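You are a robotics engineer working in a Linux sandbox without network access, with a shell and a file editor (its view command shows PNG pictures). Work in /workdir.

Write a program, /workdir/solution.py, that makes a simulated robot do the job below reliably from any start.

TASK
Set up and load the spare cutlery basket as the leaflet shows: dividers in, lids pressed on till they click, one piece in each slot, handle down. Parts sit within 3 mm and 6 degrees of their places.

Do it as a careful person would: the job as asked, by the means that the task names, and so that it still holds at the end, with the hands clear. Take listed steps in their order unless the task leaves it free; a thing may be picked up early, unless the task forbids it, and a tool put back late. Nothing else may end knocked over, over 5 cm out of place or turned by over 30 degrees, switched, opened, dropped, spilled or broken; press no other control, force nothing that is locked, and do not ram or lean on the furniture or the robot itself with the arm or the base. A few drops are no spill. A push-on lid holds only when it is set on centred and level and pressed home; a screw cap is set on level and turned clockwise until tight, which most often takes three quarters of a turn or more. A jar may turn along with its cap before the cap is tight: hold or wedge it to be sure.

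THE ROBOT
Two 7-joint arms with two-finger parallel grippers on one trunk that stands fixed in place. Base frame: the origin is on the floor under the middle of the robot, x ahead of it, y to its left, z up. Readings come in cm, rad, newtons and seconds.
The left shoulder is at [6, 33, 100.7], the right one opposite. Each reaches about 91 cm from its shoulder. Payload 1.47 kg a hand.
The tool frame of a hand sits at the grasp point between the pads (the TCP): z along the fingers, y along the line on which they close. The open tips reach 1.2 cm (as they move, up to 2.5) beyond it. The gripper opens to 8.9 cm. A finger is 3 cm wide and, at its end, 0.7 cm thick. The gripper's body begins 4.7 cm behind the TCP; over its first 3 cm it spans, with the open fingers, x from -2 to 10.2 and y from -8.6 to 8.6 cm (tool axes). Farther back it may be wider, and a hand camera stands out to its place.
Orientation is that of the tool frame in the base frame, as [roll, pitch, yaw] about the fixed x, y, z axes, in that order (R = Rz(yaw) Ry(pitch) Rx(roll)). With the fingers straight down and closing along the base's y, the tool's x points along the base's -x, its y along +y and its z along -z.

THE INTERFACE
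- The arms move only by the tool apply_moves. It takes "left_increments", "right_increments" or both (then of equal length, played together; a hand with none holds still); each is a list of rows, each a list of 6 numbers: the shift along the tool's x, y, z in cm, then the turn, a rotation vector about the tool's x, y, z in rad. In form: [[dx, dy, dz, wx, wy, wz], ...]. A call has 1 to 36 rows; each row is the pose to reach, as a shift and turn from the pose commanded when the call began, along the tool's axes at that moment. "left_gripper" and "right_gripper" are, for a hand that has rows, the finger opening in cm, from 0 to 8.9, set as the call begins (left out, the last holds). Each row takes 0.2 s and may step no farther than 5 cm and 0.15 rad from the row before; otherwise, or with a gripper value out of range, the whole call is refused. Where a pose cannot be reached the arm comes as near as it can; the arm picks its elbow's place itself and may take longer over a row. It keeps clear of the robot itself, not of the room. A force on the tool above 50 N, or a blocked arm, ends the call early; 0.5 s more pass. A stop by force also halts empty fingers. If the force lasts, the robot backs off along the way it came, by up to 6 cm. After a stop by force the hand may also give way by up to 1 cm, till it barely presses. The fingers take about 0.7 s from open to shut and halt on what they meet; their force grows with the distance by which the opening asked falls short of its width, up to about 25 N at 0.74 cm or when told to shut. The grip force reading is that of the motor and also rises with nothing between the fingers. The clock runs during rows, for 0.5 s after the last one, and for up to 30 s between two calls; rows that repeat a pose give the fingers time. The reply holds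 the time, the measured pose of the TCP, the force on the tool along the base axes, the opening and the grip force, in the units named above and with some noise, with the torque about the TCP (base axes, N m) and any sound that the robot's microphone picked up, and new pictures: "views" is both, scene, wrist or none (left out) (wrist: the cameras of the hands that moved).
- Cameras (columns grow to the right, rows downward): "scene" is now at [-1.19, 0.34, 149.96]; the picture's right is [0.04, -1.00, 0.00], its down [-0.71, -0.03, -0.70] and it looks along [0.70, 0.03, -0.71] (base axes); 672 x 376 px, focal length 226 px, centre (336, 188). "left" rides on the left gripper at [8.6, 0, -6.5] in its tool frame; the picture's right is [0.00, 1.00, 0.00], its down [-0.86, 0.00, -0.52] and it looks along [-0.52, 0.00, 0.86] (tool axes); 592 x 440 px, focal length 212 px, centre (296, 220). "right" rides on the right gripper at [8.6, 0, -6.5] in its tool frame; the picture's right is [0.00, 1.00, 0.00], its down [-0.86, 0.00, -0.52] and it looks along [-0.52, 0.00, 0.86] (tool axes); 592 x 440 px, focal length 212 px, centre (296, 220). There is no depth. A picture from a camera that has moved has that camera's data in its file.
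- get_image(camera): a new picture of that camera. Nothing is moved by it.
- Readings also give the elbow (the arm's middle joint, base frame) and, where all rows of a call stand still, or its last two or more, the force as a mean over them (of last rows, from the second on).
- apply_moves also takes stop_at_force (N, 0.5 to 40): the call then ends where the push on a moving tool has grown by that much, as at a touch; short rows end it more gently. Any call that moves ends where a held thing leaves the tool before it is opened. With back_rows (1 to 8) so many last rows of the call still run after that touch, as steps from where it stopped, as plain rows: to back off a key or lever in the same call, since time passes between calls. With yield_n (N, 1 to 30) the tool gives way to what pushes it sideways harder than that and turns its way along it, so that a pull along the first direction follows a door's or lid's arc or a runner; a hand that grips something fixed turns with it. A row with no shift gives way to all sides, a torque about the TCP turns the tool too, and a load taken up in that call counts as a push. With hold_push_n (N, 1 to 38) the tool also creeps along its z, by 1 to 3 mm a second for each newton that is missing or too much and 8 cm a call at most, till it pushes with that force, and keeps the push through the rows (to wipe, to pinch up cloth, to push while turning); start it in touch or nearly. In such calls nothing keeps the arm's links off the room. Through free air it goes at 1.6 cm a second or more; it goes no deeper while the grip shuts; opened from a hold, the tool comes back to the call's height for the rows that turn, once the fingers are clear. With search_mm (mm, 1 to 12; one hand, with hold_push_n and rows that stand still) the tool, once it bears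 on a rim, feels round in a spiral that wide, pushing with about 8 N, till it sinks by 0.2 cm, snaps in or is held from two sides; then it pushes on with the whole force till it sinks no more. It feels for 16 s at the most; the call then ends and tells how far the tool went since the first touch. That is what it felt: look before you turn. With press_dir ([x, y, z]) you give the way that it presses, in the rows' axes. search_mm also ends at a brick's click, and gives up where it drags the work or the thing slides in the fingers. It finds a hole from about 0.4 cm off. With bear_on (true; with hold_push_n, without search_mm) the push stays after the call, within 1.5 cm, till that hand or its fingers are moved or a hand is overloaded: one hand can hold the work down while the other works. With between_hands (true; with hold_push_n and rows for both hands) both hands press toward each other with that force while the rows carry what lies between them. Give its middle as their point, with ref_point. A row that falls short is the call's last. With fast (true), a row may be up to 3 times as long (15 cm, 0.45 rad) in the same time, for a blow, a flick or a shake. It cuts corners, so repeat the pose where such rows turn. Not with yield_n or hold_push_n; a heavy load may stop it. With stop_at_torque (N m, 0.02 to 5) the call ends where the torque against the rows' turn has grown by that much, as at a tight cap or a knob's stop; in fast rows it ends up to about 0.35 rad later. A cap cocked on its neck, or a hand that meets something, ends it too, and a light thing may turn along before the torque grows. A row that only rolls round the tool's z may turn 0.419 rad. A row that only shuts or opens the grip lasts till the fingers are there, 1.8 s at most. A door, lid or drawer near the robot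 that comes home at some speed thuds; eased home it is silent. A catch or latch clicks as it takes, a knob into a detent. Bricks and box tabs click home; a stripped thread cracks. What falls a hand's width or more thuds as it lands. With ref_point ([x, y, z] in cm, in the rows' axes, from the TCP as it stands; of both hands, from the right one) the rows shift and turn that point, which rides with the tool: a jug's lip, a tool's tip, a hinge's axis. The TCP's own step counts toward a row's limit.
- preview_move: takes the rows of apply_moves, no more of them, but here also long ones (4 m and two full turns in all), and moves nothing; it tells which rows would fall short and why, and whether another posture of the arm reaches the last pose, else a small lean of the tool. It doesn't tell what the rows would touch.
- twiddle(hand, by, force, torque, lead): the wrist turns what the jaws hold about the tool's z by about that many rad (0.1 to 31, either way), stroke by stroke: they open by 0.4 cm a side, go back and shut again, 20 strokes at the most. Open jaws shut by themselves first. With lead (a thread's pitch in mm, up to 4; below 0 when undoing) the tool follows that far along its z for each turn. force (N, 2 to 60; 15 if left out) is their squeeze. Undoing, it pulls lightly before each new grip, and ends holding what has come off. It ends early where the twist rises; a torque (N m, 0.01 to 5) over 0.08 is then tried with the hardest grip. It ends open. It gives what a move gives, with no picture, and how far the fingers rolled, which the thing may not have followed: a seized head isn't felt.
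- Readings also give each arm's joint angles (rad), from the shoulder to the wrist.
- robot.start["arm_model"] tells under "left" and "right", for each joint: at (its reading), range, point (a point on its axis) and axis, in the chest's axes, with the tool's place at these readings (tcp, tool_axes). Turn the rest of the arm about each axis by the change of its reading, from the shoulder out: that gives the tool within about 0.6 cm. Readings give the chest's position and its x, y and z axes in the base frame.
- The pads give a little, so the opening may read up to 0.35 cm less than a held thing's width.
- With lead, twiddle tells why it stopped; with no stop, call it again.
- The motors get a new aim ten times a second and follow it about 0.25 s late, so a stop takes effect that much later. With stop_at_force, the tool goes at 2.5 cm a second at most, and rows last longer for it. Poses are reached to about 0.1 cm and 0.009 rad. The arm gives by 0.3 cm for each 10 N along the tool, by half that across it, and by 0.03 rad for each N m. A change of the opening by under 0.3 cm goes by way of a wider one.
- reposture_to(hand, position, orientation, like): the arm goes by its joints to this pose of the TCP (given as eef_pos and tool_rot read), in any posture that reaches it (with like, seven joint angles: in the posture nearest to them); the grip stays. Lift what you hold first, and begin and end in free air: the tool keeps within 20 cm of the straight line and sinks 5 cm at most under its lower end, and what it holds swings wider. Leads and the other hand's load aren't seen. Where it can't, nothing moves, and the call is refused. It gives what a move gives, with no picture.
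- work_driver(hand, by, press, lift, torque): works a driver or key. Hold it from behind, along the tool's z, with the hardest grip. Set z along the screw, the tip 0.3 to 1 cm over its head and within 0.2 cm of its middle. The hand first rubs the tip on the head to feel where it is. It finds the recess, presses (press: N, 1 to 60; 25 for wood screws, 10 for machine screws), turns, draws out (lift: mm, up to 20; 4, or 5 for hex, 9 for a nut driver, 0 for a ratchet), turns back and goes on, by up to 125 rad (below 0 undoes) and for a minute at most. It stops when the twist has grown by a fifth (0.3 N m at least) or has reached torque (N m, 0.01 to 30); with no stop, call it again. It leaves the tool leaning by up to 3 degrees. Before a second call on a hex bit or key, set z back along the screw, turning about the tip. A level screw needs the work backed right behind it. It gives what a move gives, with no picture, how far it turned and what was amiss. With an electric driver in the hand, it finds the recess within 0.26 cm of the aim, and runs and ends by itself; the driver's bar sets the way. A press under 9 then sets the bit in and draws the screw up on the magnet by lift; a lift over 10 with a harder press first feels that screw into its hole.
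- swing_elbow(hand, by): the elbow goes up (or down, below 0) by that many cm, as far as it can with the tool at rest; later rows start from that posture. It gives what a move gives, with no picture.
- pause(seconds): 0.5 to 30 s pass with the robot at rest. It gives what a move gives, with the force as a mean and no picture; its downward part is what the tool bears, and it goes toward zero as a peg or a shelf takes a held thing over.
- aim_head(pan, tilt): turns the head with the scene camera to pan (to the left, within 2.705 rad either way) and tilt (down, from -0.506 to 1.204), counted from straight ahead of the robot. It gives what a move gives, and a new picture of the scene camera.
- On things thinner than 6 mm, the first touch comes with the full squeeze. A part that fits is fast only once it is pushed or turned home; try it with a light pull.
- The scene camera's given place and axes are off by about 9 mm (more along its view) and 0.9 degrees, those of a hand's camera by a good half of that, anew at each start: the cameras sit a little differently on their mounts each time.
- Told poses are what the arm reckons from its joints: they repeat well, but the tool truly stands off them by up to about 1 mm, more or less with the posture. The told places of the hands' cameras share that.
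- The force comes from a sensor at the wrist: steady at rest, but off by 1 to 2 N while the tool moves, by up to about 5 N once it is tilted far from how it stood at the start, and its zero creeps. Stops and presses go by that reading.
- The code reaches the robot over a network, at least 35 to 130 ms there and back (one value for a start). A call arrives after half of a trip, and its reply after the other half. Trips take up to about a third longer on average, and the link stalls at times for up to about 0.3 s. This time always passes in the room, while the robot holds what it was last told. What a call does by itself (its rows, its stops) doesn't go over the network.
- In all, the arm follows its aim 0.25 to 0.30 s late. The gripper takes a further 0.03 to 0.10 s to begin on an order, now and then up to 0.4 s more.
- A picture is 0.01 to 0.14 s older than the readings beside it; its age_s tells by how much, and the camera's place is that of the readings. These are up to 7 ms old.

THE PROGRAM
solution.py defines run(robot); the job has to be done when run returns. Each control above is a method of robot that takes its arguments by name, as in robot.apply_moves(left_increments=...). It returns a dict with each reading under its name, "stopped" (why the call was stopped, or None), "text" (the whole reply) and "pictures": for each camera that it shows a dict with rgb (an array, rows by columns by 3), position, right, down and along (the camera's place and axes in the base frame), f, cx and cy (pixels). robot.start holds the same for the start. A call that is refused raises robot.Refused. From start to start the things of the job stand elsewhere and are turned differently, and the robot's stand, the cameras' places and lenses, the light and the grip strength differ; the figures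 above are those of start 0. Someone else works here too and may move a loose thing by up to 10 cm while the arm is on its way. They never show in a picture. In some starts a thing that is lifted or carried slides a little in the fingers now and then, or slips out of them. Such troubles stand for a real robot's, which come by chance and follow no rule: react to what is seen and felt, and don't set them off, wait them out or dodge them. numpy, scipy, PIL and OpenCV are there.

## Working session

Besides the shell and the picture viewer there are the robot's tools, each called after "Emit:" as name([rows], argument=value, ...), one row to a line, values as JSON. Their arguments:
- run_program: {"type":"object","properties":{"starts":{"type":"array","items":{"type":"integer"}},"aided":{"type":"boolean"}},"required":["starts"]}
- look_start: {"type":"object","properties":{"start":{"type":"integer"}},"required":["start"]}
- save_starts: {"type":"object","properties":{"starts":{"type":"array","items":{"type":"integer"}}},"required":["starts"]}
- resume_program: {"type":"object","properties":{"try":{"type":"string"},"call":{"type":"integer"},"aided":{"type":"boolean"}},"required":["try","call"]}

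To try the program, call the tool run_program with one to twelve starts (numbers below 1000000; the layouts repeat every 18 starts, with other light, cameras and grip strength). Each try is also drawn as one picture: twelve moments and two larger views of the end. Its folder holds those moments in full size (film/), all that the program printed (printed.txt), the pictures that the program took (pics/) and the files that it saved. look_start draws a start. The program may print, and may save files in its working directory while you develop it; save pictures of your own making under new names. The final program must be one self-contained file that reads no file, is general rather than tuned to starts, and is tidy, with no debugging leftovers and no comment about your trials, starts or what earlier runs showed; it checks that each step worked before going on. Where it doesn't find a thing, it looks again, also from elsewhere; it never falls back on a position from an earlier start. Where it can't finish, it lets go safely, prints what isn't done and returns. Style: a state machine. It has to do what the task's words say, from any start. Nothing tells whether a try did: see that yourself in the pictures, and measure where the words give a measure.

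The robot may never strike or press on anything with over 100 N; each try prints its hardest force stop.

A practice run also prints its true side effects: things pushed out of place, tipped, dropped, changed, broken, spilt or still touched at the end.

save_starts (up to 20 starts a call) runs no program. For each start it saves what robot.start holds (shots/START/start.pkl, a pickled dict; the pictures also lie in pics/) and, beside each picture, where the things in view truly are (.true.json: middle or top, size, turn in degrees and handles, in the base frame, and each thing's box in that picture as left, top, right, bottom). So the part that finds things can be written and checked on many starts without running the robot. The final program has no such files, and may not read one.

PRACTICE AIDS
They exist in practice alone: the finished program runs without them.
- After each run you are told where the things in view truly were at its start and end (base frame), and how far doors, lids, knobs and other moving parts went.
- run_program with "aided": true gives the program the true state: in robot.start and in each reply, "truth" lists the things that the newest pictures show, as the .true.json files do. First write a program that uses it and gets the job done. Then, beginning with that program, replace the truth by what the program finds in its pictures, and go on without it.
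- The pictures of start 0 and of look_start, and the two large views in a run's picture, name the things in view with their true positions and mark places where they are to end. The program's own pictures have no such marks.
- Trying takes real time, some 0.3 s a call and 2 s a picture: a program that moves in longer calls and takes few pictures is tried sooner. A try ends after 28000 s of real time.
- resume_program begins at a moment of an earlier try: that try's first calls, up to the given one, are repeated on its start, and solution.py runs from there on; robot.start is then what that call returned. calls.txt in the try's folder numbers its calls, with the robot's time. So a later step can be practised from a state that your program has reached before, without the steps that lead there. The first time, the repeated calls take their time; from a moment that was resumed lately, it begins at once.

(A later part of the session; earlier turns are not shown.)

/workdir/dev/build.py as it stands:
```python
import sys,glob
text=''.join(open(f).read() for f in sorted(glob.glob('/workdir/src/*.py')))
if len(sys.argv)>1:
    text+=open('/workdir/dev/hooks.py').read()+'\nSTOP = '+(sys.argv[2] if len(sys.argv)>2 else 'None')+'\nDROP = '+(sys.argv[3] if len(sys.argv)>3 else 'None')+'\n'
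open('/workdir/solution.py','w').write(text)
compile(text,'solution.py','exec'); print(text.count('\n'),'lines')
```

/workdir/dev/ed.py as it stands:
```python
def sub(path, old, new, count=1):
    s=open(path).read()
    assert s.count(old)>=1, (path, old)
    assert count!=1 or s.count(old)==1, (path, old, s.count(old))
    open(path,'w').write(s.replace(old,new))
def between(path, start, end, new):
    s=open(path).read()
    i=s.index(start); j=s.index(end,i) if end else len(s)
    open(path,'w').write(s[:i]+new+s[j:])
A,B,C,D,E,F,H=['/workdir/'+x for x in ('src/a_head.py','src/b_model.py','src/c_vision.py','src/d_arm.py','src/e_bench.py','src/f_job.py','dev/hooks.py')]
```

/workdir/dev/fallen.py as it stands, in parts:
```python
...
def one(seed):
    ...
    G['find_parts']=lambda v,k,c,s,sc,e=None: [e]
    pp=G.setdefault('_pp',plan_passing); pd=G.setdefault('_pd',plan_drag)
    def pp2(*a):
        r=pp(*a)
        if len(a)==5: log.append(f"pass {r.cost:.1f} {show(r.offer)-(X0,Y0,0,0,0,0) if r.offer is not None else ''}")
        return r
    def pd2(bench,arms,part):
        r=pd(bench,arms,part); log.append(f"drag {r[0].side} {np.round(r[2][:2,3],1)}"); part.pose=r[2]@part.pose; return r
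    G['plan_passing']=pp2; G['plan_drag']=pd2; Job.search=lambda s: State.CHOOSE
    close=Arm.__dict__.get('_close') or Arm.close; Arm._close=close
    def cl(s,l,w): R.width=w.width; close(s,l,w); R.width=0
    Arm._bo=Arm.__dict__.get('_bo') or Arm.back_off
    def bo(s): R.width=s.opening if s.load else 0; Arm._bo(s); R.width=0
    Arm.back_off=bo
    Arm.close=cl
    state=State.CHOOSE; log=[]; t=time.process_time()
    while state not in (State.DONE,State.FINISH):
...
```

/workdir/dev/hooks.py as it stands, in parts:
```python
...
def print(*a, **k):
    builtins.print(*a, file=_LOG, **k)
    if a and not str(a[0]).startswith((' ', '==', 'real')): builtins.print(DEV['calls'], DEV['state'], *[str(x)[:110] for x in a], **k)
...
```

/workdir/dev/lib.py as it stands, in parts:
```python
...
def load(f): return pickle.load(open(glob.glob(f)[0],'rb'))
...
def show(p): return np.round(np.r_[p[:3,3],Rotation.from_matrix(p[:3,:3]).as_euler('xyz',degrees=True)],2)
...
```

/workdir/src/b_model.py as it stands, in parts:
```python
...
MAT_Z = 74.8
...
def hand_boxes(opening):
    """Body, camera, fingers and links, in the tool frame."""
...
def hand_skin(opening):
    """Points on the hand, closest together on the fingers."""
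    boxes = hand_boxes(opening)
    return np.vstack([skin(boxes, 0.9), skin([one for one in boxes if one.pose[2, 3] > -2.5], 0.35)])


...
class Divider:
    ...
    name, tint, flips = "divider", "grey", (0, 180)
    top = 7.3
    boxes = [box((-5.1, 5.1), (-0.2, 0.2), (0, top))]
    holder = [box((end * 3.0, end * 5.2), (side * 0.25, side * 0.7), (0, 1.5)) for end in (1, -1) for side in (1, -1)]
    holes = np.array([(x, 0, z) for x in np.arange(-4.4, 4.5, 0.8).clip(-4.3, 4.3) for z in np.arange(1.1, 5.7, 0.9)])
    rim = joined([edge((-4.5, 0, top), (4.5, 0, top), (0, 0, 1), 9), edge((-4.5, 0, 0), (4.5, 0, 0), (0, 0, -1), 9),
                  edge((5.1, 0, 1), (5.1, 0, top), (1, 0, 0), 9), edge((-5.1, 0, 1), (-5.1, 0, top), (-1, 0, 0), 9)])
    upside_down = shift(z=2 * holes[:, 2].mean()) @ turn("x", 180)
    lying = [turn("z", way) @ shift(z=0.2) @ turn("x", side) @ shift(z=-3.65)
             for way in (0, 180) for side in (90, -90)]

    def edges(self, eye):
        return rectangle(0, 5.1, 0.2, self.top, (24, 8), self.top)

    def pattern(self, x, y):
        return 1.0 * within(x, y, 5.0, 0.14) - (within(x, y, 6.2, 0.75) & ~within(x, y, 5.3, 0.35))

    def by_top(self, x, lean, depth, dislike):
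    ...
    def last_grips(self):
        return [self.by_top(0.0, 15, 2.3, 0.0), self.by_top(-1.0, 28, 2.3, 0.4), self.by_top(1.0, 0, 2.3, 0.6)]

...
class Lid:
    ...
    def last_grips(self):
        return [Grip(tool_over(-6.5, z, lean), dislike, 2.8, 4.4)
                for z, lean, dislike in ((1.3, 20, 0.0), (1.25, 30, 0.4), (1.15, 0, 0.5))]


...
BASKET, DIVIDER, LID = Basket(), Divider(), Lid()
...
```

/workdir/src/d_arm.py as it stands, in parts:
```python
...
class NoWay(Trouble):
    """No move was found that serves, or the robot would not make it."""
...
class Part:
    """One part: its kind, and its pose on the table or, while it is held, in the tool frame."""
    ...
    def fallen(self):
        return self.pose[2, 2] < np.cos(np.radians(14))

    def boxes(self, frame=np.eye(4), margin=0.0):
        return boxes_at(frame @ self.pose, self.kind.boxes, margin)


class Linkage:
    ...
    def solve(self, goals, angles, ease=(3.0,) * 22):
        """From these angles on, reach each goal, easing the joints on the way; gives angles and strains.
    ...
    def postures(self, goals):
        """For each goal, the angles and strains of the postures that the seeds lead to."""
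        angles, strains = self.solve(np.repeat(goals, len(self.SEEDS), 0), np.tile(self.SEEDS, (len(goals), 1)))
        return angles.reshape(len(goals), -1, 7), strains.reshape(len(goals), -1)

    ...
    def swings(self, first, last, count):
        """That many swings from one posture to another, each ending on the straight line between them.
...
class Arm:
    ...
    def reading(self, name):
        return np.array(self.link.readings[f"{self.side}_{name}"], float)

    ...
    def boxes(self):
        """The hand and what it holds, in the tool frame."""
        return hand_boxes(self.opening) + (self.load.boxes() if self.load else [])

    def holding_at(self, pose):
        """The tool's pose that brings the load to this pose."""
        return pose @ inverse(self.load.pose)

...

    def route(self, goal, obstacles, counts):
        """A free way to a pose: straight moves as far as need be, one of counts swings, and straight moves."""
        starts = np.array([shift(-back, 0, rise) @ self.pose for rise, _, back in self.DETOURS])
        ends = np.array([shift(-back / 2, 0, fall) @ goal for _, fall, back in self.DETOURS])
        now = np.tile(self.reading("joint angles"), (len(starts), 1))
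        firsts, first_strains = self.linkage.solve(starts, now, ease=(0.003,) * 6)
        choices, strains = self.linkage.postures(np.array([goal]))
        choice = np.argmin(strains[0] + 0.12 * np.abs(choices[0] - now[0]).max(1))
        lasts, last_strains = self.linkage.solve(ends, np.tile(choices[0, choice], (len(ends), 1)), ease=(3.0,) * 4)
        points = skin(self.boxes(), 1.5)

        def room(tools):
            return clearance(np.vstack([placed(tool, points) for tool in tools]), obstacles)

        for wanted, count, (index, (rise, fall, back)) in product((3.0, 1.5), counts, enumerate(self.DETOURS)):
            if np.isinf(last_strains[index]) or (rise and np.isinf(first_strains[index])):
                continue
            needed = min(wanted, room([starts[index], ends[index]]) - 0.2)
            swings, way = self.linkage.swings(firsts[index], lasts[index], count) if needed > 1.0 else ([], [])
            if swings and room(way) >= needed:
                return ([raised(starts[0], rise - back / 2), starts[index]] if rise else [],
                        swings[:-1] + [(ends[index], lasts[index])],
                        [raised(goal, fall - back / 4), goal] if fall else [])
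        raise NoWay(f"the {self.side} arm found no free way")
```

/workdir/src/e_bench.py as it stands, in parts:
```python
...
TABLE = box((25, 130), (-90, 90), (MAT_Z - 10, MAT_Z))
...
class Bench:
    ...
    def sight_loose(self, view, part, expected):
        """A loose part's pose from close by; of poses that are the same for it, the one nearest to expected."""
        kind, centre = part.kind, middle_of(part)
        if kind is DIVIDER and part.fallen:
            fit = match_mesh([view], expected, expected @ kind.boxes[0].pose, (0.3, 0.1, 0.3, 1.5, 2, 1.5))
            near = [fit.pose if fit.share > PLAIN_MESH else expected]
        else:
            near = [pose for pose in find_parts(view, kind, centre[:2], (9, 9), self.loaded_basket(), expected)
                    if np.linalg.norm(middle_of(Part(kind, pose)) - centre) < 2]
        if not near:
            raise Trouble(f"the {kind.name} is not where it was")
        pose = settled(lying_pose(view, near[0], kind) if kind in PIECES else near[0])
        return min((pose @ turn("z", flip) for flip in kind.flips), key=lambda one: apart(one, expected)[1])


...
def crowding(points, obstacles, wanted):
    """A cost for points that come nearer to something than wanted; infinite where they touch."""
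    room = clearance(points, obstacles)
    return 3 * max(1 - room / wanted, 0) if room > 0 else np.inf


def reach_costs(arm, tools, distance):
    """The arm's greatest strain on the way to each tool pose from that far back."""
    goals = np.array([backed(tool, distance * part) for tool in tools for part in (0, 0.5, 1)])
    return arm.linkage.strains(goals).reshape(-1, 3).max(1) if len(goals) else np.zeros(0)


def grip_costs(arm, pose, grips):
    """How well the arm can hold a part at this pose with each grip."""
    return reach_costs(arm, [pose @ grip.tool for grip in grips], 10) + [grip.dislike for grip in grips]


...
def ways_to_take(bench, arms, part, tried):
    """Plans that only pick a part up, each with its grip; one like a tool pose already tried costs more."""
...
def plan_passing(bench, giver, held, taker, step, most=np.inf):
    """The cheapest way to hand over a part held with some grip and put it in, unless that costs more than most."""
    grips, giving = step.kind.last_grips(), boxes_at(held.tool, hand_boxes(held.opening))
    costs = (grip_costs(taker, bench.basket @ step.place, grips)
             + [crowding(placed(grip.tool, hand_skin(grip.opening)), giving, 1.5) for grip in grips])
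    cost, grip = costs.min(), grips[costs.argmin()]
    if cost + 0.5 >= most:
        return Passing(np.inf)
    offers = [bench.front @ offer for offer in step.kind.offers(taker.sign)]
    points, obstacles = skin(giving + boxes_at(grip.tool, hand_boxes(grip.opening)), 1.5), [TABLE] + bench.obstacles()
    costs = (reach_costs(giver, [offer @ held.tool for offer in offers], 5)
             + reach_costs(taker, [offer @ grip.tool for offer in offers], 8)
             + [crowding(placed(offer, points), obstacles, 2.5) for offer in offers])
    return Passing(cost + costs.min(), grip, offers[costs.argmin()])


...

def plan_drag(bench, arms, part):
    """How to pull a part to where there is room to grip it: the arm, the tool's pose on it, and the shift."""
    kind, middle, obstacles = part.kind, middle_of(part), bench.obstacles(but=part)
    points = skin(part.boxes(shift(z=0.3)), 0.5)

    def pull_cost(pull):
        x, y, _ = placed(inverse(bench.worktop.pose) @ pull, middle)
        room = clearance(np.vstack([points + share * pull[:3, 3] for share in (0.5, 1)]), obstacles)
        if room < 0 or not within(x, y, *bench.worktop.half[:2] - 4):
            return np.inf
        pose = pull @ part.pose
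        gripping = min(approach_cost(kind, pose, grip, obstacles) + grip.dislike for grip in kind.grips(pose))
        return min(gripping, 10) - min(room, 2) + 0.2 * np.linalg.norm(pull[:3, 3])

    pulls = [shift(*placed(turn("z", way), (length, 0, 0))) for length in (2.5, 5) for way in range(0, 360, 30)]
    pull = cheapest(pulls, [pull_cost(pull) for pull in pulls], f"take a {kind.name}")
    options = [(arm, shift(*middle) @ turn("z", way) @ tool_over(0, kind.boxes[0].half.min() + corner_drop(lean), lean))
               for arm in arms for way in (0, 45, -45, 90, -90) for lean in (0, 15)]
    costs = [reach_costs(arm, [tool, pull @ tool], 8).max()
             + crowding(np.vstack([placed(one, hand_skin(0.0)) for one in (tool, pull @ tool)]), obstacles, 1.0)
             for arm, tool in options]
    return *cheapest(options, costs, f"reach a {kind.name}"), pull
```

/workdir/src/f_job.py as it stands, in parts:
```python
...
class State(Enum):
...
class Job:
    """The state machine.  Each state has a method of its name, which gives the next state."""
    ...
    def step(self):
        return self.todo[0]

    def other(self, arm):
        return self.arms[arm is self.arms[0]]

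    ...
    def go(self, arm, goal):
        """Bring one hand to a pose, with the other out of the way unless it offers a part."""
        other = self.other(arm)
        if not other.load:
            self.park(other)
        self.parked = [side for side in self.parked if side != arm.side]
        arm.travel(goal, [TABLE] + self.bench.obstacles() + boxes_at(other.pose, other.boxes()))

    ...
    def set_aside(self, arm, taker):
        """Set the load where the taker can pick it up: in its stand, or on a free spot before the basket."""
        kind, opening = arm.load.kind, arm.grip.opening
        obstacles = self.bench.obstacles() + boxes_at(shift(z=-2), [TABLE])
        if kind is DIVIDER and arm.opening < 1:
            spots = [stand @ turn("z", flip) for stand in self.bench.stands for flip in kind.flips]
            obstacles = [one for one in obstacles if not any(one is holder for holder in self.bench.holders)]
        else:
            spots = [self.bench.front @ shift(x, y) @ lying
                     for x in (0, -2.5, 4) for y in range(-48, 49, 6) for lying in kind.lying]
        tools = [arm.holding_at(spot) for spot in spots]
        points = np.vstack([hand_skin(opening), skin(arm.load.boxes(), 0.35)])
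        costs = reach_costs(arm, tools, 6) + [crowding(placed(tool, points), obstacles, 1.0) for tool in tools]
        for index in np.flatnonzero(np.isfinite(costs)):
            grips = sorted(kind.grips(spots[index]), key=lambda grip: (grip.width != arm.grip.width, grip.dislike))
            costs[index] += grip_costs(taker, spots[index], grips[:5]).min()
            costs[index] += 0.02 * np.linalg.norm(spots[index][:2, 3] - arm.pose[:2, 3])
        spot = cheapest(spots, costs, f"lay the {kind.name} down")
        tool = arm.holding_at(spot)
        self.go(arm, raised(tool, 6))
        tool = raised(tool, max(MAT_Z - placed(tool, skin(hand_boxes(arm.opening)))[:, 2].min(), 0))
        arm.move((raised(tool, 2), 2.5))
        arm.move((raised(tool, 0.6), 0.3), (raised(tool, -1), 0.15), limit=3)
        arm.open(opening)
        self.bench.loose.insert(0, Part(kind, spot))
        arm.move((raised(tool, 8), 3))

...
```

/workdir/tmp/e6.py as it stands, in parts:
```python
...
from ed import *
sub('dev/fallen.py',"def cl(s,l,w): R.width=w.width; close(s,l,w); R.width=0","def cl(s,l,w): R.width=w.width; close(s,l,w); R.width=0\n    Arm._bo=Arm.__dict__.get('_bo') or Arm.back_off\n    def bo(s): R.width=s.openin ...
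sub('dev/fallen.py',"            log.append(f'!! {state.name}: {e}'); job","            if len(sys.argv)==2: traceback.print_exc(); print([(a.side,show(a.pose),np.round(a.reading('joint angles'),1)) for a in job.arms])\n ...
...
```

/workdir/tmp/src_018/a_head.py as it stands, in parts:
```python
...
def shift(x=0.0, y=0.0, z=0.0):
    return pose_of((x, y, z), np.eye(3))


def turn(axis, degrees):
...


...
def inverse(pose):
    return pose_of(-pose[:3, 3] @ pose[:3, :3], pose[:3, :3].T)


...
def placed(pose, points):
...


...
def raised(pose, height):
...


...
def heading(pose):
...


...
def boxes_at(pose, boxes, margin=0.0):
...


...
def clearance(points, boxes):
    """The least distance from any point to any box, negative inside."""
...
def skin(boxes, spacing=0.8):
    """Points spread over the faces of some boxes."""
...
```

```bash
cd /workdir && cat > tmp/e7.py <<'EOF'
import sys; sys.path.insert(0,'dev')
from ed import *
sub(E,'''    costs = (reach_costs(giver, [offer @ held.tool for offer in offers], 5)
             + reach_costs(taker, [offer @ grip.tool for offer in offers], 8)
             + [crowding(placed(offer, points), obstacles, 2.5) for offer in offers])
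''','''    wrists = placed(held.tool, (0, 0, -20)) - placed(grip.tool, (0, 0, -20))
    crossing = [max(12 - giver.sign * offer[1, :3] @ wrists, 0) for offer in offers]
    costs = (reach_costs(giver, [offer @ held.tool for offer in offers], 5)
             + reach_costs(taker, [offer @ grip.tool for offer in offers], 8)
             + [crowding(placed(offer, points), obstacles, 2.5) for offer in offers] + crossing)
''')
sub(E,'(0.3, 0.1, 0.3, 1.5, 2, 1.5)','(0.5, 0.1, 0.5, 1.5, 3, 1.5)')
sub(F,'boxes_at(shift(z=-2), [TABLE])','boxes_at(shift(z=-4.5 if kind is DIVIDER else -2), [TABLE])')
EOF
python3 tmp/e7.py; cd dev; export OMP_NUM_THREADS=1; cat > ../tmp/some.py <<'EOF'
import sys; sys.path.insert(0,'/workdir/dev')
from fallen import *
from multiprocessing import Pool
with Pool(2) as P: P.map(one,[int(a) for a in sys.argv[1:]],1)
EOF
time python3 ../tmp/some.py 4 8 9 14 16 18 25 24 29 0
```

```text
4 (48, 4.5) [ 0. -3. 76. 90.  0. 11.] cpu 28 worst 0.3 l31(0.3) pass 0.1 [  1.26  10.71  85.71  55.    -0.   -25.  ] !! INSERT_DIVIDER: the divider is the other way up pass 0.5 [  1.54   4.69  87.8  -90.     0.    25.  ] !! HAND_OVER: the left arm found no free way !! LAY_DOWN: there is no way to lay the divider down pass 0.5 [  1.54   4.69  87.8  -90.     0.    25.  ] !! HAND_OVER: the left arm found no free way !! LAY_DOWN: there is no way to lay the divider down pass 0.5 [  1.54   4.69  87.8  -90.     0.    25.  ] !! HAND_OVER: the left arm found no free way !! LAY_DOWN: there is no way to lay the divider down pass 0.5 [  1.54   4.69  87.8  -90.     0.    25.  ] !! HAND_OVER: the left arm found no free way FAIL
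9 (63, 4.5) [  3. -11.  78.  65.   0.   6.] cpu 28 worst 2.1 r35(2.9) pass 2.1 [ -1.26   5.29  89.71 -55.     0.   -25.  ] !! INSERT_DIVIDER: the divider is the other way up pass 1.0 [ 0.   -4.35 91.8  90.    0.    0.  ] OK
14 (48, -15.5) [-2.  4. 77. 82.  0. 40.] cpu 11 worst 0.1 l31(0.3) pass 0.1 [-1.26 -5.29 89.71 55.    0.   25.  ] !! INSERT_DIVIDER: the divider is the other way up pass inf  !! HAND_OVER: there is no way to hand the part over !! LAY_DOWN: there is no way to lay the divider down pass inf  !! HAND_OVER: there is no way to hand the part over !! LAY_DOWN: there is no way to lay the divider down pass inf  !! HAND_OVER: there is no way to hand the part over !! LAY_DOWN: there is no way to lay the divider down pass inf  !! HAND_OVER: there is no way to hand the part over FAIL
8 (63, -5.5) [ -1.   2.  78. -65.   0.   9.] cpu 85 worst 0.0 r17R(5.9) !! LAY_DOWN: there is no way to lay the divider down !! LAY_DOWN: there is no way to lay the divider down !! LAY_DOWN: there is no way to lay the divider down !! LAY_DOWN: there is no way to lay the divider down !! LAY_DOWN: there is no way to lay the divider down !! LAY_DOWN: there is no way to lay the divider down !! LAY_DOWN: there is no way to lay the divider down !! LAY_DOWN: there is no way to lay the divider down FAIL
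16 (63, -5.5) [  1.  -2.  78. -65.   0.  15.] cpu 70 worst 0.0 r23R(5.6) !! LAY_DOWN: there is no way to lay the divider down !! LAY_DOWN: there is no way to lay the divider down !! LAY_DOWN: there is no way to lay the divider down !! LAY_DOWN: there is no way to lay the divider down !! LAY_DOWN: there is no way to lay the divider down !! LAY_DOWN: there is no way to lay the divider down !! LAY_DOWN: there is no way to lay the divider down !! LAY_DOWN: there is no way to lay the divider down FAIL
25 (63, 4.5) [-1.  1. 78. 65.  0. -8.] cpu 12 worst 1.4 r33(5.4) pass 2.0 [  0.   -10.09  88.81 -35.     0.     0.  ] OK
18 (58, -0.5) [ -1. -10.  76.  90.   0. -17.] cpu 73 worst 0.0 r32R(8.3) !! LAY_DOWN: there is no way to lay the divider down !! LAY_DOWN: there is no way to lay the divider down !! LAY_DOWN: there is no way to lay the divider down !! LAY_DOWN: there is no way to lay the divider down !! LAY_DOWN: there is no way to lay the divider down !! LAY_DOWN: there is no way to lay the divider down !! LAY_DOWN: there is no way to lay the divider down !! LAY_DOWN: there is no way to lay the divider down FAIL
29 (48, -10.5) [  3.  -4.  76. -90.   0.   9.] cpu 25 worst 0.1 l19(3.5) pass 0.6 [-1.26 -5.29 89.71 55.    0.   25.  ] !! INSERT_DIVIDER: the divider is the other way up pass 1.2 [  0.     4.35  87.8  -90.     0.     0.  ] !! HAND_OVER: the right arm found no free way !! LAY_DOWN: there is no way to lay the divider down pass 1.2 [  0.     4.35  87.8  -90.     0.     0.  ] !! HAND_OVER: the right arm found no free way !! LAY_DOWN: there is no way to lay the divider down pass 1.2 [  0.     4.35  87.8  -90.     0.     0.  ] !! HAND_OVER: the right arm found no free way !! LAY_DOWN: there is no way to lay the divider down pass 1.2 [  0.     4.35  87.8  -90.     0.     0.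  ] !! HAND_OVER: the right arm found no free way FAIL
0 (63, -5.5) [ 2.  1. 77. 75.  0. 20.] cpu 8 worst 0.1 l32(4.1) pass 0.6 [-1.26 -5.29 89.71 55.    0.   25.  ] OK
24 (63, -5.5) [ 0.  5. 76. 90.  0.  7.] cpu 59 worst 1.4 drag right [2.5 0. ] l39(4.9) pass 3.8 [  0.88   9.9   88.81  35.     0.   -25.  ] !! INSERT_DIVIDER: the divider is the other way up pass inf  !! HAND_OVER: there is no way to hand the part over !! LAY_DOWN: there is no way to lay the divider down pass inf  !! HAND_OVER: there is no way to hand the part over !! LAY_DOWN: there is no way to lay the divider down pass inf  !! HAND_OVER: there is no way to hand the part over !! LAY_DOWN: there is no way to lay the divider down pass inf  !! HAND_OVER: there is no way to hand the part over FAIL
real	3m31.995s
user	6m41.135s
sys	0m0.907s
```

```bash
cd /workdir && cat > tmp/d3.py <<'EOF'
import sys; sys.path.insert(0,'/workdir/dev')
from fallen import *
import fallen
class Stop(Exception): pass
def rec(s): fallen.J=s; raise Stop
_r=Job.recover
seed=int(sys.argv[1])
if seed in (8,16,18):
    Job.recover=rec
    try: one(seed)
    except Stop: pass
    s=fallen.J; arm=s.arm; kind=DIVIDER; taker=s.other(arm)
    obstacles = s.bench.obstacles() + boxes_at(shift(z=-4.5), [TABLE])
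    spots = [s.bench.front @ shift(x, y) @ lying for x in (0, -2.5,4) for y in range(-48, 49, 6) for lying in kind.lying]
    tools = [arm.holding_at(spot) for spot in spots]
    points = np.vstack([hand_skin(8.7), skin(arm.load.boxes(), 0.35)])
    r=reach_costs(arm, tools, 6); c=np.array([crowding(placed(tool, points), obstacles, 1.0) for tool in tools])
    print(np.isfinite(r).sum(),np.isfinite(c).sum(),np.isfinite(r+c).sum())
    for i in np.flatnonzero(np.isfinite(r+c))[:8]:
        grips = sorted(kind.grips(spots[i]), key=lambda grip: (grip.width != arm.grip.width, grip.dislike))
        print(show(spots[i]),show(tools[i]),r[i],c[i],grip_costs(taker, spots[i], grips[:5]))
else:
    def rec2(s):
        if len(s.troubles)>1: rec(s)
        return _r(s)
    Job.recover=rec2
    try: one(seed)
    except Stop: pass
    s=fallen.J; giver=s.arm; taker=s.other(giver); held=giver.grip; bench=s.bench; step=s.step
    grips, giving = step.kind.last_grips(), boxes_at(held.tool, hand_boxes(held.opening))
    print(show(held.tool),grip_costs(taker, bench.basket @ step.place, grips),[clearance(placed(grip.tool, hand_skin(grip.opening)), giving) for grip in grips])
    print([(a.side,show(a.pose),np.round(a.reading('joint angles'),1)) for a in s.arms])
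EOF
export OMP_NUM_THREADS=1; (python3 tmp/d3.py 8 > tmp/o1.txt 2>&1) & (python3 tmp/d3.py 14; python3 tmp/d3.py 4) 2>&1 | grep -v "^    \|^  File\|^Trace"; wait; cat tmp/o1.txt | grep -v "^    \|^  File\|^Trace"
```

```text
lib.NoWay: the divider is the other way up
lib.NoWay: there is no way to hand the part over
[('left', array([  56.47,  -12.41,   89.51, -180.  ,  -72.  ,  -55.  ]), array([ 0.5,  0.7,  0.1,  2. , -0.5, -0.9,  0.1])), ('right', array([ 63.57, -23.45,  94.07, 180.  , -15.  ,   0.  ]), array([ 0.2,  0.2, -0. ,  1.9, -0.1,  0.7,  0.2]))]
[('left', array([  56.47,  -12.41,   94.46, -180.  ,  -72.  ,  -55.  ]), array([ 0.5,  0.6,  0.1,  2.1, -0.5, -0.8,  0.2])), ('right', array([ 34.93, -44.26, 105.3 , 180.  , -15.  ,  40.  ]), array([-0.4, -0.7, -0.1,  2.4,  0.2,  1.3, -1.2]))]
[-0.63 -0.   -0.67  0.   15.    0.  ] [inf inf inf] [np.float64(2.442768115133672), np.float64(2.2998292585327316), np.float64(2.975946242324891)]
[('left', array([  56.47,  -12.41,   94.46, -180.  ,  -72.  ,  -55.  ]), array([ 0.5,  0.6,  0.1,  2.1, -0.5, -0.8,  0.2])), ('right', array([ 34.93, -44.26, 105.3 , 180.  , -15.  ,  40.  ]), array([-0.4, -0.7, -0.1,  2.4,  0.2,  1.3, -1.2]))]
lib.NoWay: the divider is the other way up
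lib.NoWay: the left arm found no free way
[('left', array([ 55.21,   9.39,  89.  , 180.  , -60.  , -55.  ]), array([ 0. ,  0.5,  0. ,  2.3, -1.1, -0.9,  0.4])), ('right', array([ 63.57,  -3.45,  94.07, 180.  , -15.  ,   0.  ]), array([ 0.5,  0.5, -0. ,  1.6, -0.1,  0.9,  0.6]))]
[('left', array([ 34.93,  44.26, 105.3 , 180.  , -15.  , -40.  ]), array([-0.4, -0.7, -0.1,  2.4,  0.2,  1.3, -1.2])), ('right', array([ 49.25,   8.32,  87.8 , -90.  ,   0.  ,  10.  ]), array([-0. ,  0.7,  0.4,  1.9,  1.6,  1.3, -1.1]))]
[-0.63 -0.   -0.67  0.   15.    0.  ] [0.012 0.438 2.867] [np.float64(2.442768115133658), np.float64(2.29982925853272), np.float64(2.9759462423248766)]
[('left', array([ 34.93,  44.26, 105.3 , 180.  , -15.  , -40.  ]), array([-0.4, -0.7, -0.1,  2.4,  0.2,  1.3, -1.2])), ('right', array([ 49.25,   8.32,  87.8 , -90.  ,   0.  ,  10.  ]), array([-0. ,  0.7,  0.4,  1.9,  1.6,  1.3, -1.1]))]
lib.NoWay: there is no way to lay the divider down
[('left', array([ 34.93,  44.26, 105.3 , 180.  , -15.  , -40.  ]), array([-0.4, -0.7, -0.1,  2.4,  0.2,  1.3, -1.2])), ('right', array([ 65.74,  -2.76,  83.24, 180.  ,   0.  ,   9.16]), array([ 0.5,  0.8, -0. ,  1.2,  0. ,  1.1,  0.3]))]
64 0 0
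```

```bash
cd /workdir && cat > tmp/e8.py <<'EOF'
import sys; sys.path.insert(0,'dev')
from ed import *
sub(F,'boxes_at(shift(z=-4.5 if kind is DIVIDER else -2), [TABLE])','boxes_at(shift(z=-2), [TABLE])')
sub(B,'''    lying = [turn("z", way) @ shift(z=0.2) @ turn("x", side) @ shift(z=-3.65)
             for way in (0, 180) for side in (90, -90)]''','''    lying = [turn("z", way) @ shift(z=z) @ turn("x", side * roll) @ shift(z=-3.65)
             for way in (0, 180) for side in (1, -1) for roll, z in ((90, 0.2), (65, 1.7), (115, 1.7))]''')
sub(F,'''        self.bench.loose.insert(0, Part(kind, spot))
''','''        if Part(kind, spot).fallen:
            self.searches = 0
        else:
            self.bench.loose.insert(0, Part(kind, spot))
''')
sub(F,'''"""Set the load where the taker can pick it up: in its stand, or on a free spot before the basket."""''','''"""Set the load in its stand or on a free spot, where the taker can reach it; what topples is sought anew."""''')
sub(E,'''    costs = (grip_costs(taker, bench.basket @ step.place, grips)
''','''    costs = (np.minimum(grip_costs(taker, bench.basket @ step.place, grips), 20)
''')
EOF
python3 tmp/e8.py; cat >> tmp/d3.py <<'EOF'
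    cost,grip,offer=plan_passing(bench,giver,held,taker,step); goal=offer@grip.tool@shift(z=-5.5); print(show(goal))
    self=taker; obstacles=[TABLE]+bench.obstacles()+boxes_at(giver.pose,giver.boxes())
    starts = np.array([shift(-back, 0, rise) @ self.pose for rise, _, back in self.DETOURS])
    ends = np.array([shift(-back / 2, 0, fall) @ goal for _, fall, back in self.DETOURS])
    now = np.tile(self.reading("joint angles"), (len(starts), 1))
    firsts, first_strains = self.linkage.solve(starts, now, ease=(0.003,) * 6)
    choices, strains = self.linkage.postures(np.array([goal]))
    choice = np.argmin(strains[0] + 0.12 * np.abs(choices[0] - now[0]).max(1)); print(np.round(choices[0],1),strains)
    lasts, last_strains = self.linkage.solve(ends, np.tile(choices[0, choice], (len(ends), 1)), ease=(3.0,) * 4)
    points = skin(self.boxes(), 1.5)
    room=lambda tools: clearance(np.vstack([placed(tool, points) for tool in tools]), obstacles)
    for i in (0,1,6,14):
      for count in (1,3):
        sw,way=self.linkage.swings(firsts[i], lasts[i], count)
        print(i,count,first_strains[i],last_strains[i],room([starts[i],ends[i]]),len(sw),sw and room(way))
EOF
export OMP_NUM_THREADS=1; (python3 tmp/some.py 8 14 > tmp/o1.txt 2>&1) & (python3 tmp/d3.py 4) 2>&1 | grep -v "^    \|^  File\|^Trace"; wait; cut -c1-500 tmp/o1.txt
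```

```text
lib.NoWay: the divider is the other way up
lib.NoWay: the left arm found no free way
[('left', array([ 55.21,   9.39,  89.  , 180.  , -60.  , -55.  ]), array([ 0. ,  0.5,  0. ,  2.3, -1.1, -0.9,  0.4])), ('right', array([ 63.57,  -3.45,  94.07, 180.  , -15.  ,   0.  ]), array([ 0.5,  0.5, -0. ,  1.6, -0.1,  0.9,  0.6]))]
[('left', array([ 34.93,  44.26, 105.3 , 180.  , -15.  , -40.  ]), array([-0.4, -0.7, -0.1,  2.4,  0.2,  1.3, -1.2])), ('right', array([ 49.25,   8.32,  87.8 , -90.  ,   0.  ,  10.  ]), array([-0. ,  0.7,  0.4,  1.9,  1.6,  1.3, -1.1]))]
[-0.63 -0.   -0.67  0.   15.    0.  ] [0.012 0.438 2.867] [np.float64(2.442768115133658), np.float64(2.29982925853272), np.float64(2.9759462423248766)]
[('left', array([ 34.93,  44.26, 105.3 , 180.  , -15.  , -40.  ]), array([-0.4, -0.7, -0.1,  2.4,  0.2,  1.3, -1.2])), ('right', array([ 49.25,   8.32,  87.8 , -90.  ,   0.  ,  10.  ]), array([-0. ,  0.7,  0.4,  1.9,  1.6,  1.3, -1.1]))]
[42.32 19.81 87.8  90.    0.   40.  ]
[[-0.6  0.2  0.4  2.9  2.   1.5 -1.5]
 [-0.6  0.2  0.4  2.9  2.   1.5 -1.5]
 [ 1.4 -1.1 -1.8  2.8  1.7  0.5 -1.8]
 [-0.6  0.2  0.4  2.9  2.   1.5 -1.5]
 [-0.6  0.2  0.4  2.9  2.   1.5 -1.5]
 [-0.6  0.2  0.4  2.9  2.   1.5 -1.5]
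 [ 2.   1.9 -0.7  2.9 -2.2  1.8  0.2]
 [-0.6  0.2  0.3  2.9  2.   1.5 -1.5]
 [-1.3  1.2  0.6  2.8 -1.4 -0.9  0.9]] [[1.017 1.017 1.912 1.017 1.017 1.017 2.309 1.017 0.321]]
0 1 0.02624407151979012 0.32096204953571805 2.7707277918476554 0 []
0 3 0.02624407151979012 0.32096204953571805 2.7707277918476554 0 []
1 1 0.02624407151979012 0.5661059753964308 3.8841900695662352 0 []
1 3 0.02624407151979012 0.5661059753964308 3.8841900695662352 0 []
6 1 0.02627196611684518 0.8321624669540808 8.11484448347906 0 []
6 3 0.02627196611684518 0.8321624669540808 8.11484448347906 0 []
14 1 0.05272204469247981 1.450182877109367 14.55390261462445 0 []
14 3 0.05272204469247981 1.450182877109367 14.55390261462445 0 []
Still running in the background as job /tmp/bash_jobs.1000/70c96ca3fbd1 (pid 8953).
```

```bash
cd /workdir && kill -- -$(cat /tmp/bash_jobs.1000/70c96ca3fbd1/pid); cat tmp/o1.txt | cut -c1-400; cat > tmp/e9.py <<'EOF'
import sys; sys.path.insert(0,'dev')
from ed import *
between(D,'''    def route(self, goal''',None,'''    def route(self, goal, obstacles, counts):
        """A free way to a pose: straight moves as far as need be, one of counts swings, and straight moves."""
        def room(tools):
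            return clearance(np.vstack([placed(tool, points) for tool in tools]), obstacles)

        starts = np.array([shift(-back, 0, rise) @ self.pose for rise, _, back in self.DETOURS])
        ends = np.array([shift(-back / 2, 0, fall) @ goal for _, fall, back in self.DETOURS])
        now, points = np.tile(self.reading("joint angles"), (len(starts), 1)), skin(self.boxes(), 1.5)
        firsts, first_strains = self.linkage.solve(starts, now, ease=(0.003,) * 6)
        [postures], [strains] = self.linkage.postures(np.array([goal]))
        costs = strains + 0.12 * np.abs(postures - now[0]).max(1)
        for posture in postures[np.unique(costs.round(2), return_index=True)[1][:3]]:
            lasts, last_strains = self.linkage.solve(ends, np.tile(posture, (len(ends), 1)), ease=(3.0,) * 4)
            for wanted, count, (index, (rise, fall, back)) in product((3.0, 1.5), counts, enumerate(self.DETOURS)):
                if np.isinf(last_strains[index]) or (rise and np.isinf(first_strains[index])):
                    continue
                needed = min(wanted, room([starts[index], ends[index]]) - 0.2)
                swings, way = self.linkage.swings(firsts[index], lasts[index], count) if needed > 1.0 else ([], [])
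                if swings and room(way) >= needed:
                    return ([raised(starts[0], rise - back / 2), starts[index]] if rise else [],
                            swings[:-1] + [(ends[index], lasts[index])],
                            [raised(goal, fall - back / 4), goal] if fall else [])
        raise NoWay(f"the {self.side} arm found no free way")


''')
sub('dev/fallen.py',"; Job.search=lambda s: State.CHOOSE","""
    def srch(s):
        if not any(p.kind is DIVIDER for p in s.bench.loose):
            a=s.arm; m=placed(raised(a.pose,-8)@inverse(a.grip.tool),(0,0,3.65)); q=raised(a.pose,-8)@inverse(a.grip.tool)
            s.bench.loose.insert(0,Part(DIVIDER,shift(*m[:2],MAT_Z+.2)@turn('z',heading(q))@turn('x',90 if q[2,1]>0 else -90)@shift(z=-3.65))); log.append(f'laid {np.round(m-(X0,Y0,0))}')
        return State.CHOOSE
    Job.search=srch""")
EOF
python3 tmp/e9.py; export OMP_NUM_THREADS=1; timeout 500 python3 tmp/some.py 8 14 4 16 18 29 | cut -c1-600
```

```text
14 (48, -15.5) [-2.  4. 77. 82.  0. 40.] cpu 20 worst 0.3 l31(0.3) pass 0.1 [-1.26 -5.29 89.71 55.    0.   25.  ] !! INSERT_DIVIDER: the divider is the other way up pass 20.4 [  0.   -11.65  91.8  -90.     0.     0.  ] !! INSERT_DIVIDER: the left arm found no free way r0(3.0) OK
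14 (48, -15.5) [-2.  4. 77. 82.  0. 40.] cpu 16 worst 0.3 l31(0.3) pass 0.1 [-1.26 -5.29 89.71 55.    0.   25.  ] !! INSERT_DIVIDER: the divider is the other way up pass 20.4 [  0.   -11.65  91.8  -90.     0.     0.  ] !! INSERT_DIVIDER: the left arm found no free way r0(3.0) OK
4 (48, 4.5) [ 0. -3. 76. 90.  0. 11.] cpu 16 worst 1.4 l31(0.3) pass 0.1 [  1.26  10.71  85.71  55.    -0.   -25.  ] !! INSERT_DIVIDER: the divider is the other way up pass 0.5 [  1.54   4.69  87.8  -90.     0.    25.  ] OK
8 (63, -5.5) [ -1.   2.  78. -65.   0.   9.] cpu 55 worst 0.8 r17R(5.9) laid [ 4.  6. 77.] l43(5.0) pass 3.9 [-1.26 -5.29 89.71 55.    0.   25.  ] OK
16 (63, -5.5) [  1.  -2.  78. -65.   0.  15.] cpu 36 worst 1.7 r23R(5.6) laid [-3. 24. 78.] l15(1.6) pass 0.6 [-1.26 -5.29 89.71 55.    0.   25.  ] OK
29 (48, -10.5) [  3.  -4.  76. -90.   0.   9.] cpu 18 worst 2.0 l19(3.5) pass 0.6 [-1.26 -5.29 89.71 55.    0.   25.  ] !! INSERT_DIVIDER: the divider is the other way up pass 1.2 [  0.     4.35  87.8  -90.     0.     0.  ] OK
18 (58, -0.5) [ -1. -10.  76.  90.   0. -17.] cpu 152 worst 0.4 r32R(8.3) laid [ -2. -18.  77.] drag right [-0. -5.] r15R(6.0) laid [ -2. -18.  77.] drag right [-0. -5.] r35R(6.4) laid [ -3. -18.  77.] drag right [-0. -5.] r15(3.4) pass 0.9 [  1.26  -2.71  85.71 -55.    -0.    25.  ] OK
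```

```bash
cd /workdir && cat > tmp/e10.py <<'EOF'
import sys; sys.path.insert(0,'dev')
from ed import *
between(F,'''        kind, opening = arm.load.kind, arm.grip.opening
''','''        tool = arm.holding_at(spot)
        self.go(arm, raised(tool, 6))''','''        kind, opening, spot = arm.load.kind, arm.grip.opening, plan_spot(self.bench, arm, taker)
''')
sub(F,'''"""Set the load in its stand or on a free spot, where the taker can reach it; what topples is sought anew."""''','''"""Set the load down for the taker.  What does not stand there is to be found anew."""''')
sub(E,'''def plan_drag(bench''','''def plan_spot(bench, arm, taker):
    """Where an arm can put its load for the taker to pick it up: in a stand, or on a free spot of the table."""
    kind, obstacles = arm.load.kind, bench.obstacles() + boxes_at(shift(z=-2), [TABLE])
    if kind is DIVIDER and arm.opening < 1:
        spots = [stand @ turn("z", flip) for stand in bench.stands for flip in kind.flips]
        obstacles = [one for one in obstacles if not any(one is holder for holder in bench.holders)]
    else:
        spots = [bench.front @ shift(x, y) @ lying
                 for x in (0, -2.5, 4) for y in range(-48, 49, 6) for lying in kind.lying]
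    tools = [arm.holding_at(spot) for spot in spots]
    points = np.vstack([hand_skin(arm.grip.opening), skin(arm.load.boxes(), 0.35)])
    costs = reach_costs(arm, tools, 6)
    for index in np.flatnonzero(np.isfinite(costs)):
        costs[index] += crowding(placed(tools[index], points), obstacles, 1.0)
        costs[index] += 0.02 * np.linalg.norm(spots[index][:2, 3] - bench.front[:2, 3])
    best, least = None, np.inf
    for index in np.argsort(costs):
        if costs[index] + 1 < least:
            ways = ways_to_take(bench, [taker], Part(kind, spots[index]), [])
            cost = costs[index] + min([plan.cost for plan, _ in ways] + [10])
            best, least = (spots[index], cost) if cost < least else (best, least)
    if best is None:
        raise NoWay(f"there is no way to lay the {kind.name} down")
    return best


def plan_drag(bench''')
EOF
python3 tmp/e10.py; export OMP_NUM_THREADS=1; timeout 280 python3 tmp/some.py 18 16 | cut -c1-600; cd dev; timeout 290 python3 fake.py 3 | cut -c1-330
```

```text
18 (58, -0.5) [ -1. -10.  76.  90.   0. -17.] cpu 46 worst 0.3 r32R(8.3) laid [-3. 30. 77.] l35(1.2) pass 0.2 [  0.88   9.9   84.81  35.     0.   -25.  ] OK
16 (63, -5.5) [  1.  -2.  78. -65.   0.  15.] cpu 81 worst 1.7 r23R(5.6) laid [-3. 24. 78.] l15(1.6) pass 0.6 [-1.26 -5.29 89.71 55.    0.   25.  ] OK
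The basket is set up and loaded.
(63, 4.5, 301) t 1210 calls 531 cpu 133 worst 0.5 l1(3.9) l1(3.9) r1(3.9) l0(3.1) l0(3.1) r0(3.1) r0(3.1) l1R(8.7) r2(3.9) l1R(8.4) r2(3.7) l1R(8.4) r2(3.6) l1R(9.0) r2(4.2) l1(5.2) l1(4.0) r0(5.0) r1(3.9) r1(3.6) r1R(8.7) l0(3.6) r0(5.1) r1(4.3)
The basket is set up and loaded.
(63, -5.5, 300) t 1206 calls 533 cpu 159 worst 1.2 r1(3.9) r1(3.9) r1(3.9) l0(3.1) r0(3.0) r0(3.1) r0(3.0) l1(6.5) l1(4.4) l1(3.7) l1(4.3) l1(3.7) l1(3.6) r0R(8.6) l0(3.6) r1R(8.4) l0(3.5) r0(5.1) r1R(8.5) l0(3.5) r1R(8.4) l0(3.5) r1R(8.4) l0(3.5)
The basket is set up and loaded.
(58, -0.5, 302) t 1075 calls 479 cpu 127 worst 0.4 l0(3.3) r0(3.5) r0(3.0) l0(3.1) l0(3.1) l0(3.0) r1(3.9) l1(4.9) l1(4.0) l1(3.6) l1(3.8) l1(3.6) l1(3.6) r0(4.4) r1(3.7) r1(3.6) r1R(8.4) l0(3.4) r0(4.7) r1(3.9)
The basket is set up and loaded.
(53, -0.5, 303) t 1035 calls 464 cpu 121 worst 0.2 l0(3.0) r0(3.0) r0(3.0) l0(3.1) r0(3.0) r2(4.1) l0(3.0) l1(3.7) l1(3.6) l1(3.6) l1(3.6) l1(3.6) l1(3.6) r0(3.7) r1(3.6) r1(3.6) r0(4.2) r1(3.6) r1(3.6)
```

```bash
cd /workdir && grep "^(63" tmp/fake0.txt tmp/f7.txt tmp/o4.txt | cut -c1-330; ls -la tmp/fake0.txt tmp/f7.txt; grep -h "plan " runs/017_start36/*.txt runs/017_start40/*.txt | cut -c1-130 | tail -32
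```

```text
tmp/fake0.txt:(63, -5.5, 0) t 1037 calls 473 cpu 74 worst 2.2 r1 r1 r1 l0 l1 r0 r0 l0 l0 l0 l0 l0 l0 r0R l0 r0R l0 r0 r0R l0 r0R l0 r0R l0
tmp/fake0.txt:(63, 4.5, 1) t 1066 calls 485 cpu 74 worst 1.0 l1 l1 r1 l0 l0 r0 r0 l0R r0 l0R r0 l0R r0 l0R r0 l0 l0 r0 r0 r0 r0R l0 r0 r0
-rw-r--r-- 1 agent agent 16523 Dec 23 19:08 tmp/f7.txt
-rw-r--r-- 1 agent agent  1693 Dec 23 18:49 tmp/fake0.txt
     plan right [62.77 -0.18 74.79 -0.    0.04 -0.34] (0, 1, False)
     plan right [62.18 -0.3  74.79  0.    0.03  0.2 ] (0, 1, False)
     plan right [62.95 -5.49 74.79  0.    0.04  0.15] (0, 1, False)
     plan right [ 62.91 -10.65  74.79   0.     0.04   0.12] (0, 1, False)
     plan right [62.82 -0.23 74.79 -0.    0.04  0.15] (0, 1, False)
     plan right [63.01 -5.57 74.79 -0.    0.02  0.28] (0, 1, False)
     plan right [ 62.98 -10.74  74.79   0.     0.04   0.47] (0, 1, False)
     plan left [61.77 37.93 74.81 -0.37 -0.49 70.68] (0, 0, False)
     plan right [62.13 10.5  74.74 -0.31  1.1  72.1 ] (0, 0, False)
     plan right [ 60.67 -20.68  74.63  -0.18   0.63  74.85] (0, 0, False)
     plan right [ 62.01 -46.81  74.97  -0.23   0.13  79.5 ] (180, 0, False)
     plan left [68.33 36.11 76.2   0.    0.01  0.37] (0, 0, True)
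     plan right [62.98  8.63 75.25  0.    0.   90.  ] (0, 0, False)
     plan left [68.37 31.74 76.19  0.01  0.    0.03] (0, 0, False)
     plan left [68.36 27.37 76.2   0.01  0.   -0.34] (0, 0, False)
     plan left [68.35 22.52 76.2  -0.01 -0.   -0.24] (0, 0, False)
     plan left [68.31 17.39 76.2  -0.01  0.   -0.07] (0, 0, False)
     plan left [68.33 12.3  76.2  -0.    0.01 -0.12] (0, 0, False)
     plan right [ 68.45 -23.82  76.2    0.     0.     0.72] (0, 0, True)
     plan left [ 60.48 -15.97  75.25   0.     0.   -90.  ] (0, 0, False)
     plan right [ 68.47 -28.09  76.19   0.     0.     0.03] (0, 0, True)
     plan left [ 60.48 -15.97  75.25   0.     0.   -90.  ] (0, 0, False)
     plan right [ 68.5  -32.52  76.2    0.    -0.    -0.05] (0, 0, False)
     plan right [ 68.47 -37.07  76.2   -0.    -0.     0.04] (0, 0, True)
     plan left [ 60.48 -16.17  75.25   0.     0.   -90.  ] (0, 0, False)
     plan right [ 68.48 -41.51  76.2    0.01  -0.     0.21] (0, 0, True)
     plan left [ 60.48 -16.17  75.25   0.     0.   -90.  ] (0, 0, False)
     plan left [ 62.98 -10.17  75.25   0.     0.   -90.  ] (0, 0, False)
     plan left [ 62.98 -10.17  75.25   0.     0.   -90.  ] (0, 0, False)
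     plan right [ 68.5  -45.95  76.2   -0.     0.     0.24] (0, 0, True)
     plan left [ 60.48 -16.17  75.25   0.     0.   -90.  ] (0, 0, False)
```

```bash
cd /workdir && python3 dev/build.py dev && cp -r src tmp/src_019
```

```text
2119 lines
```

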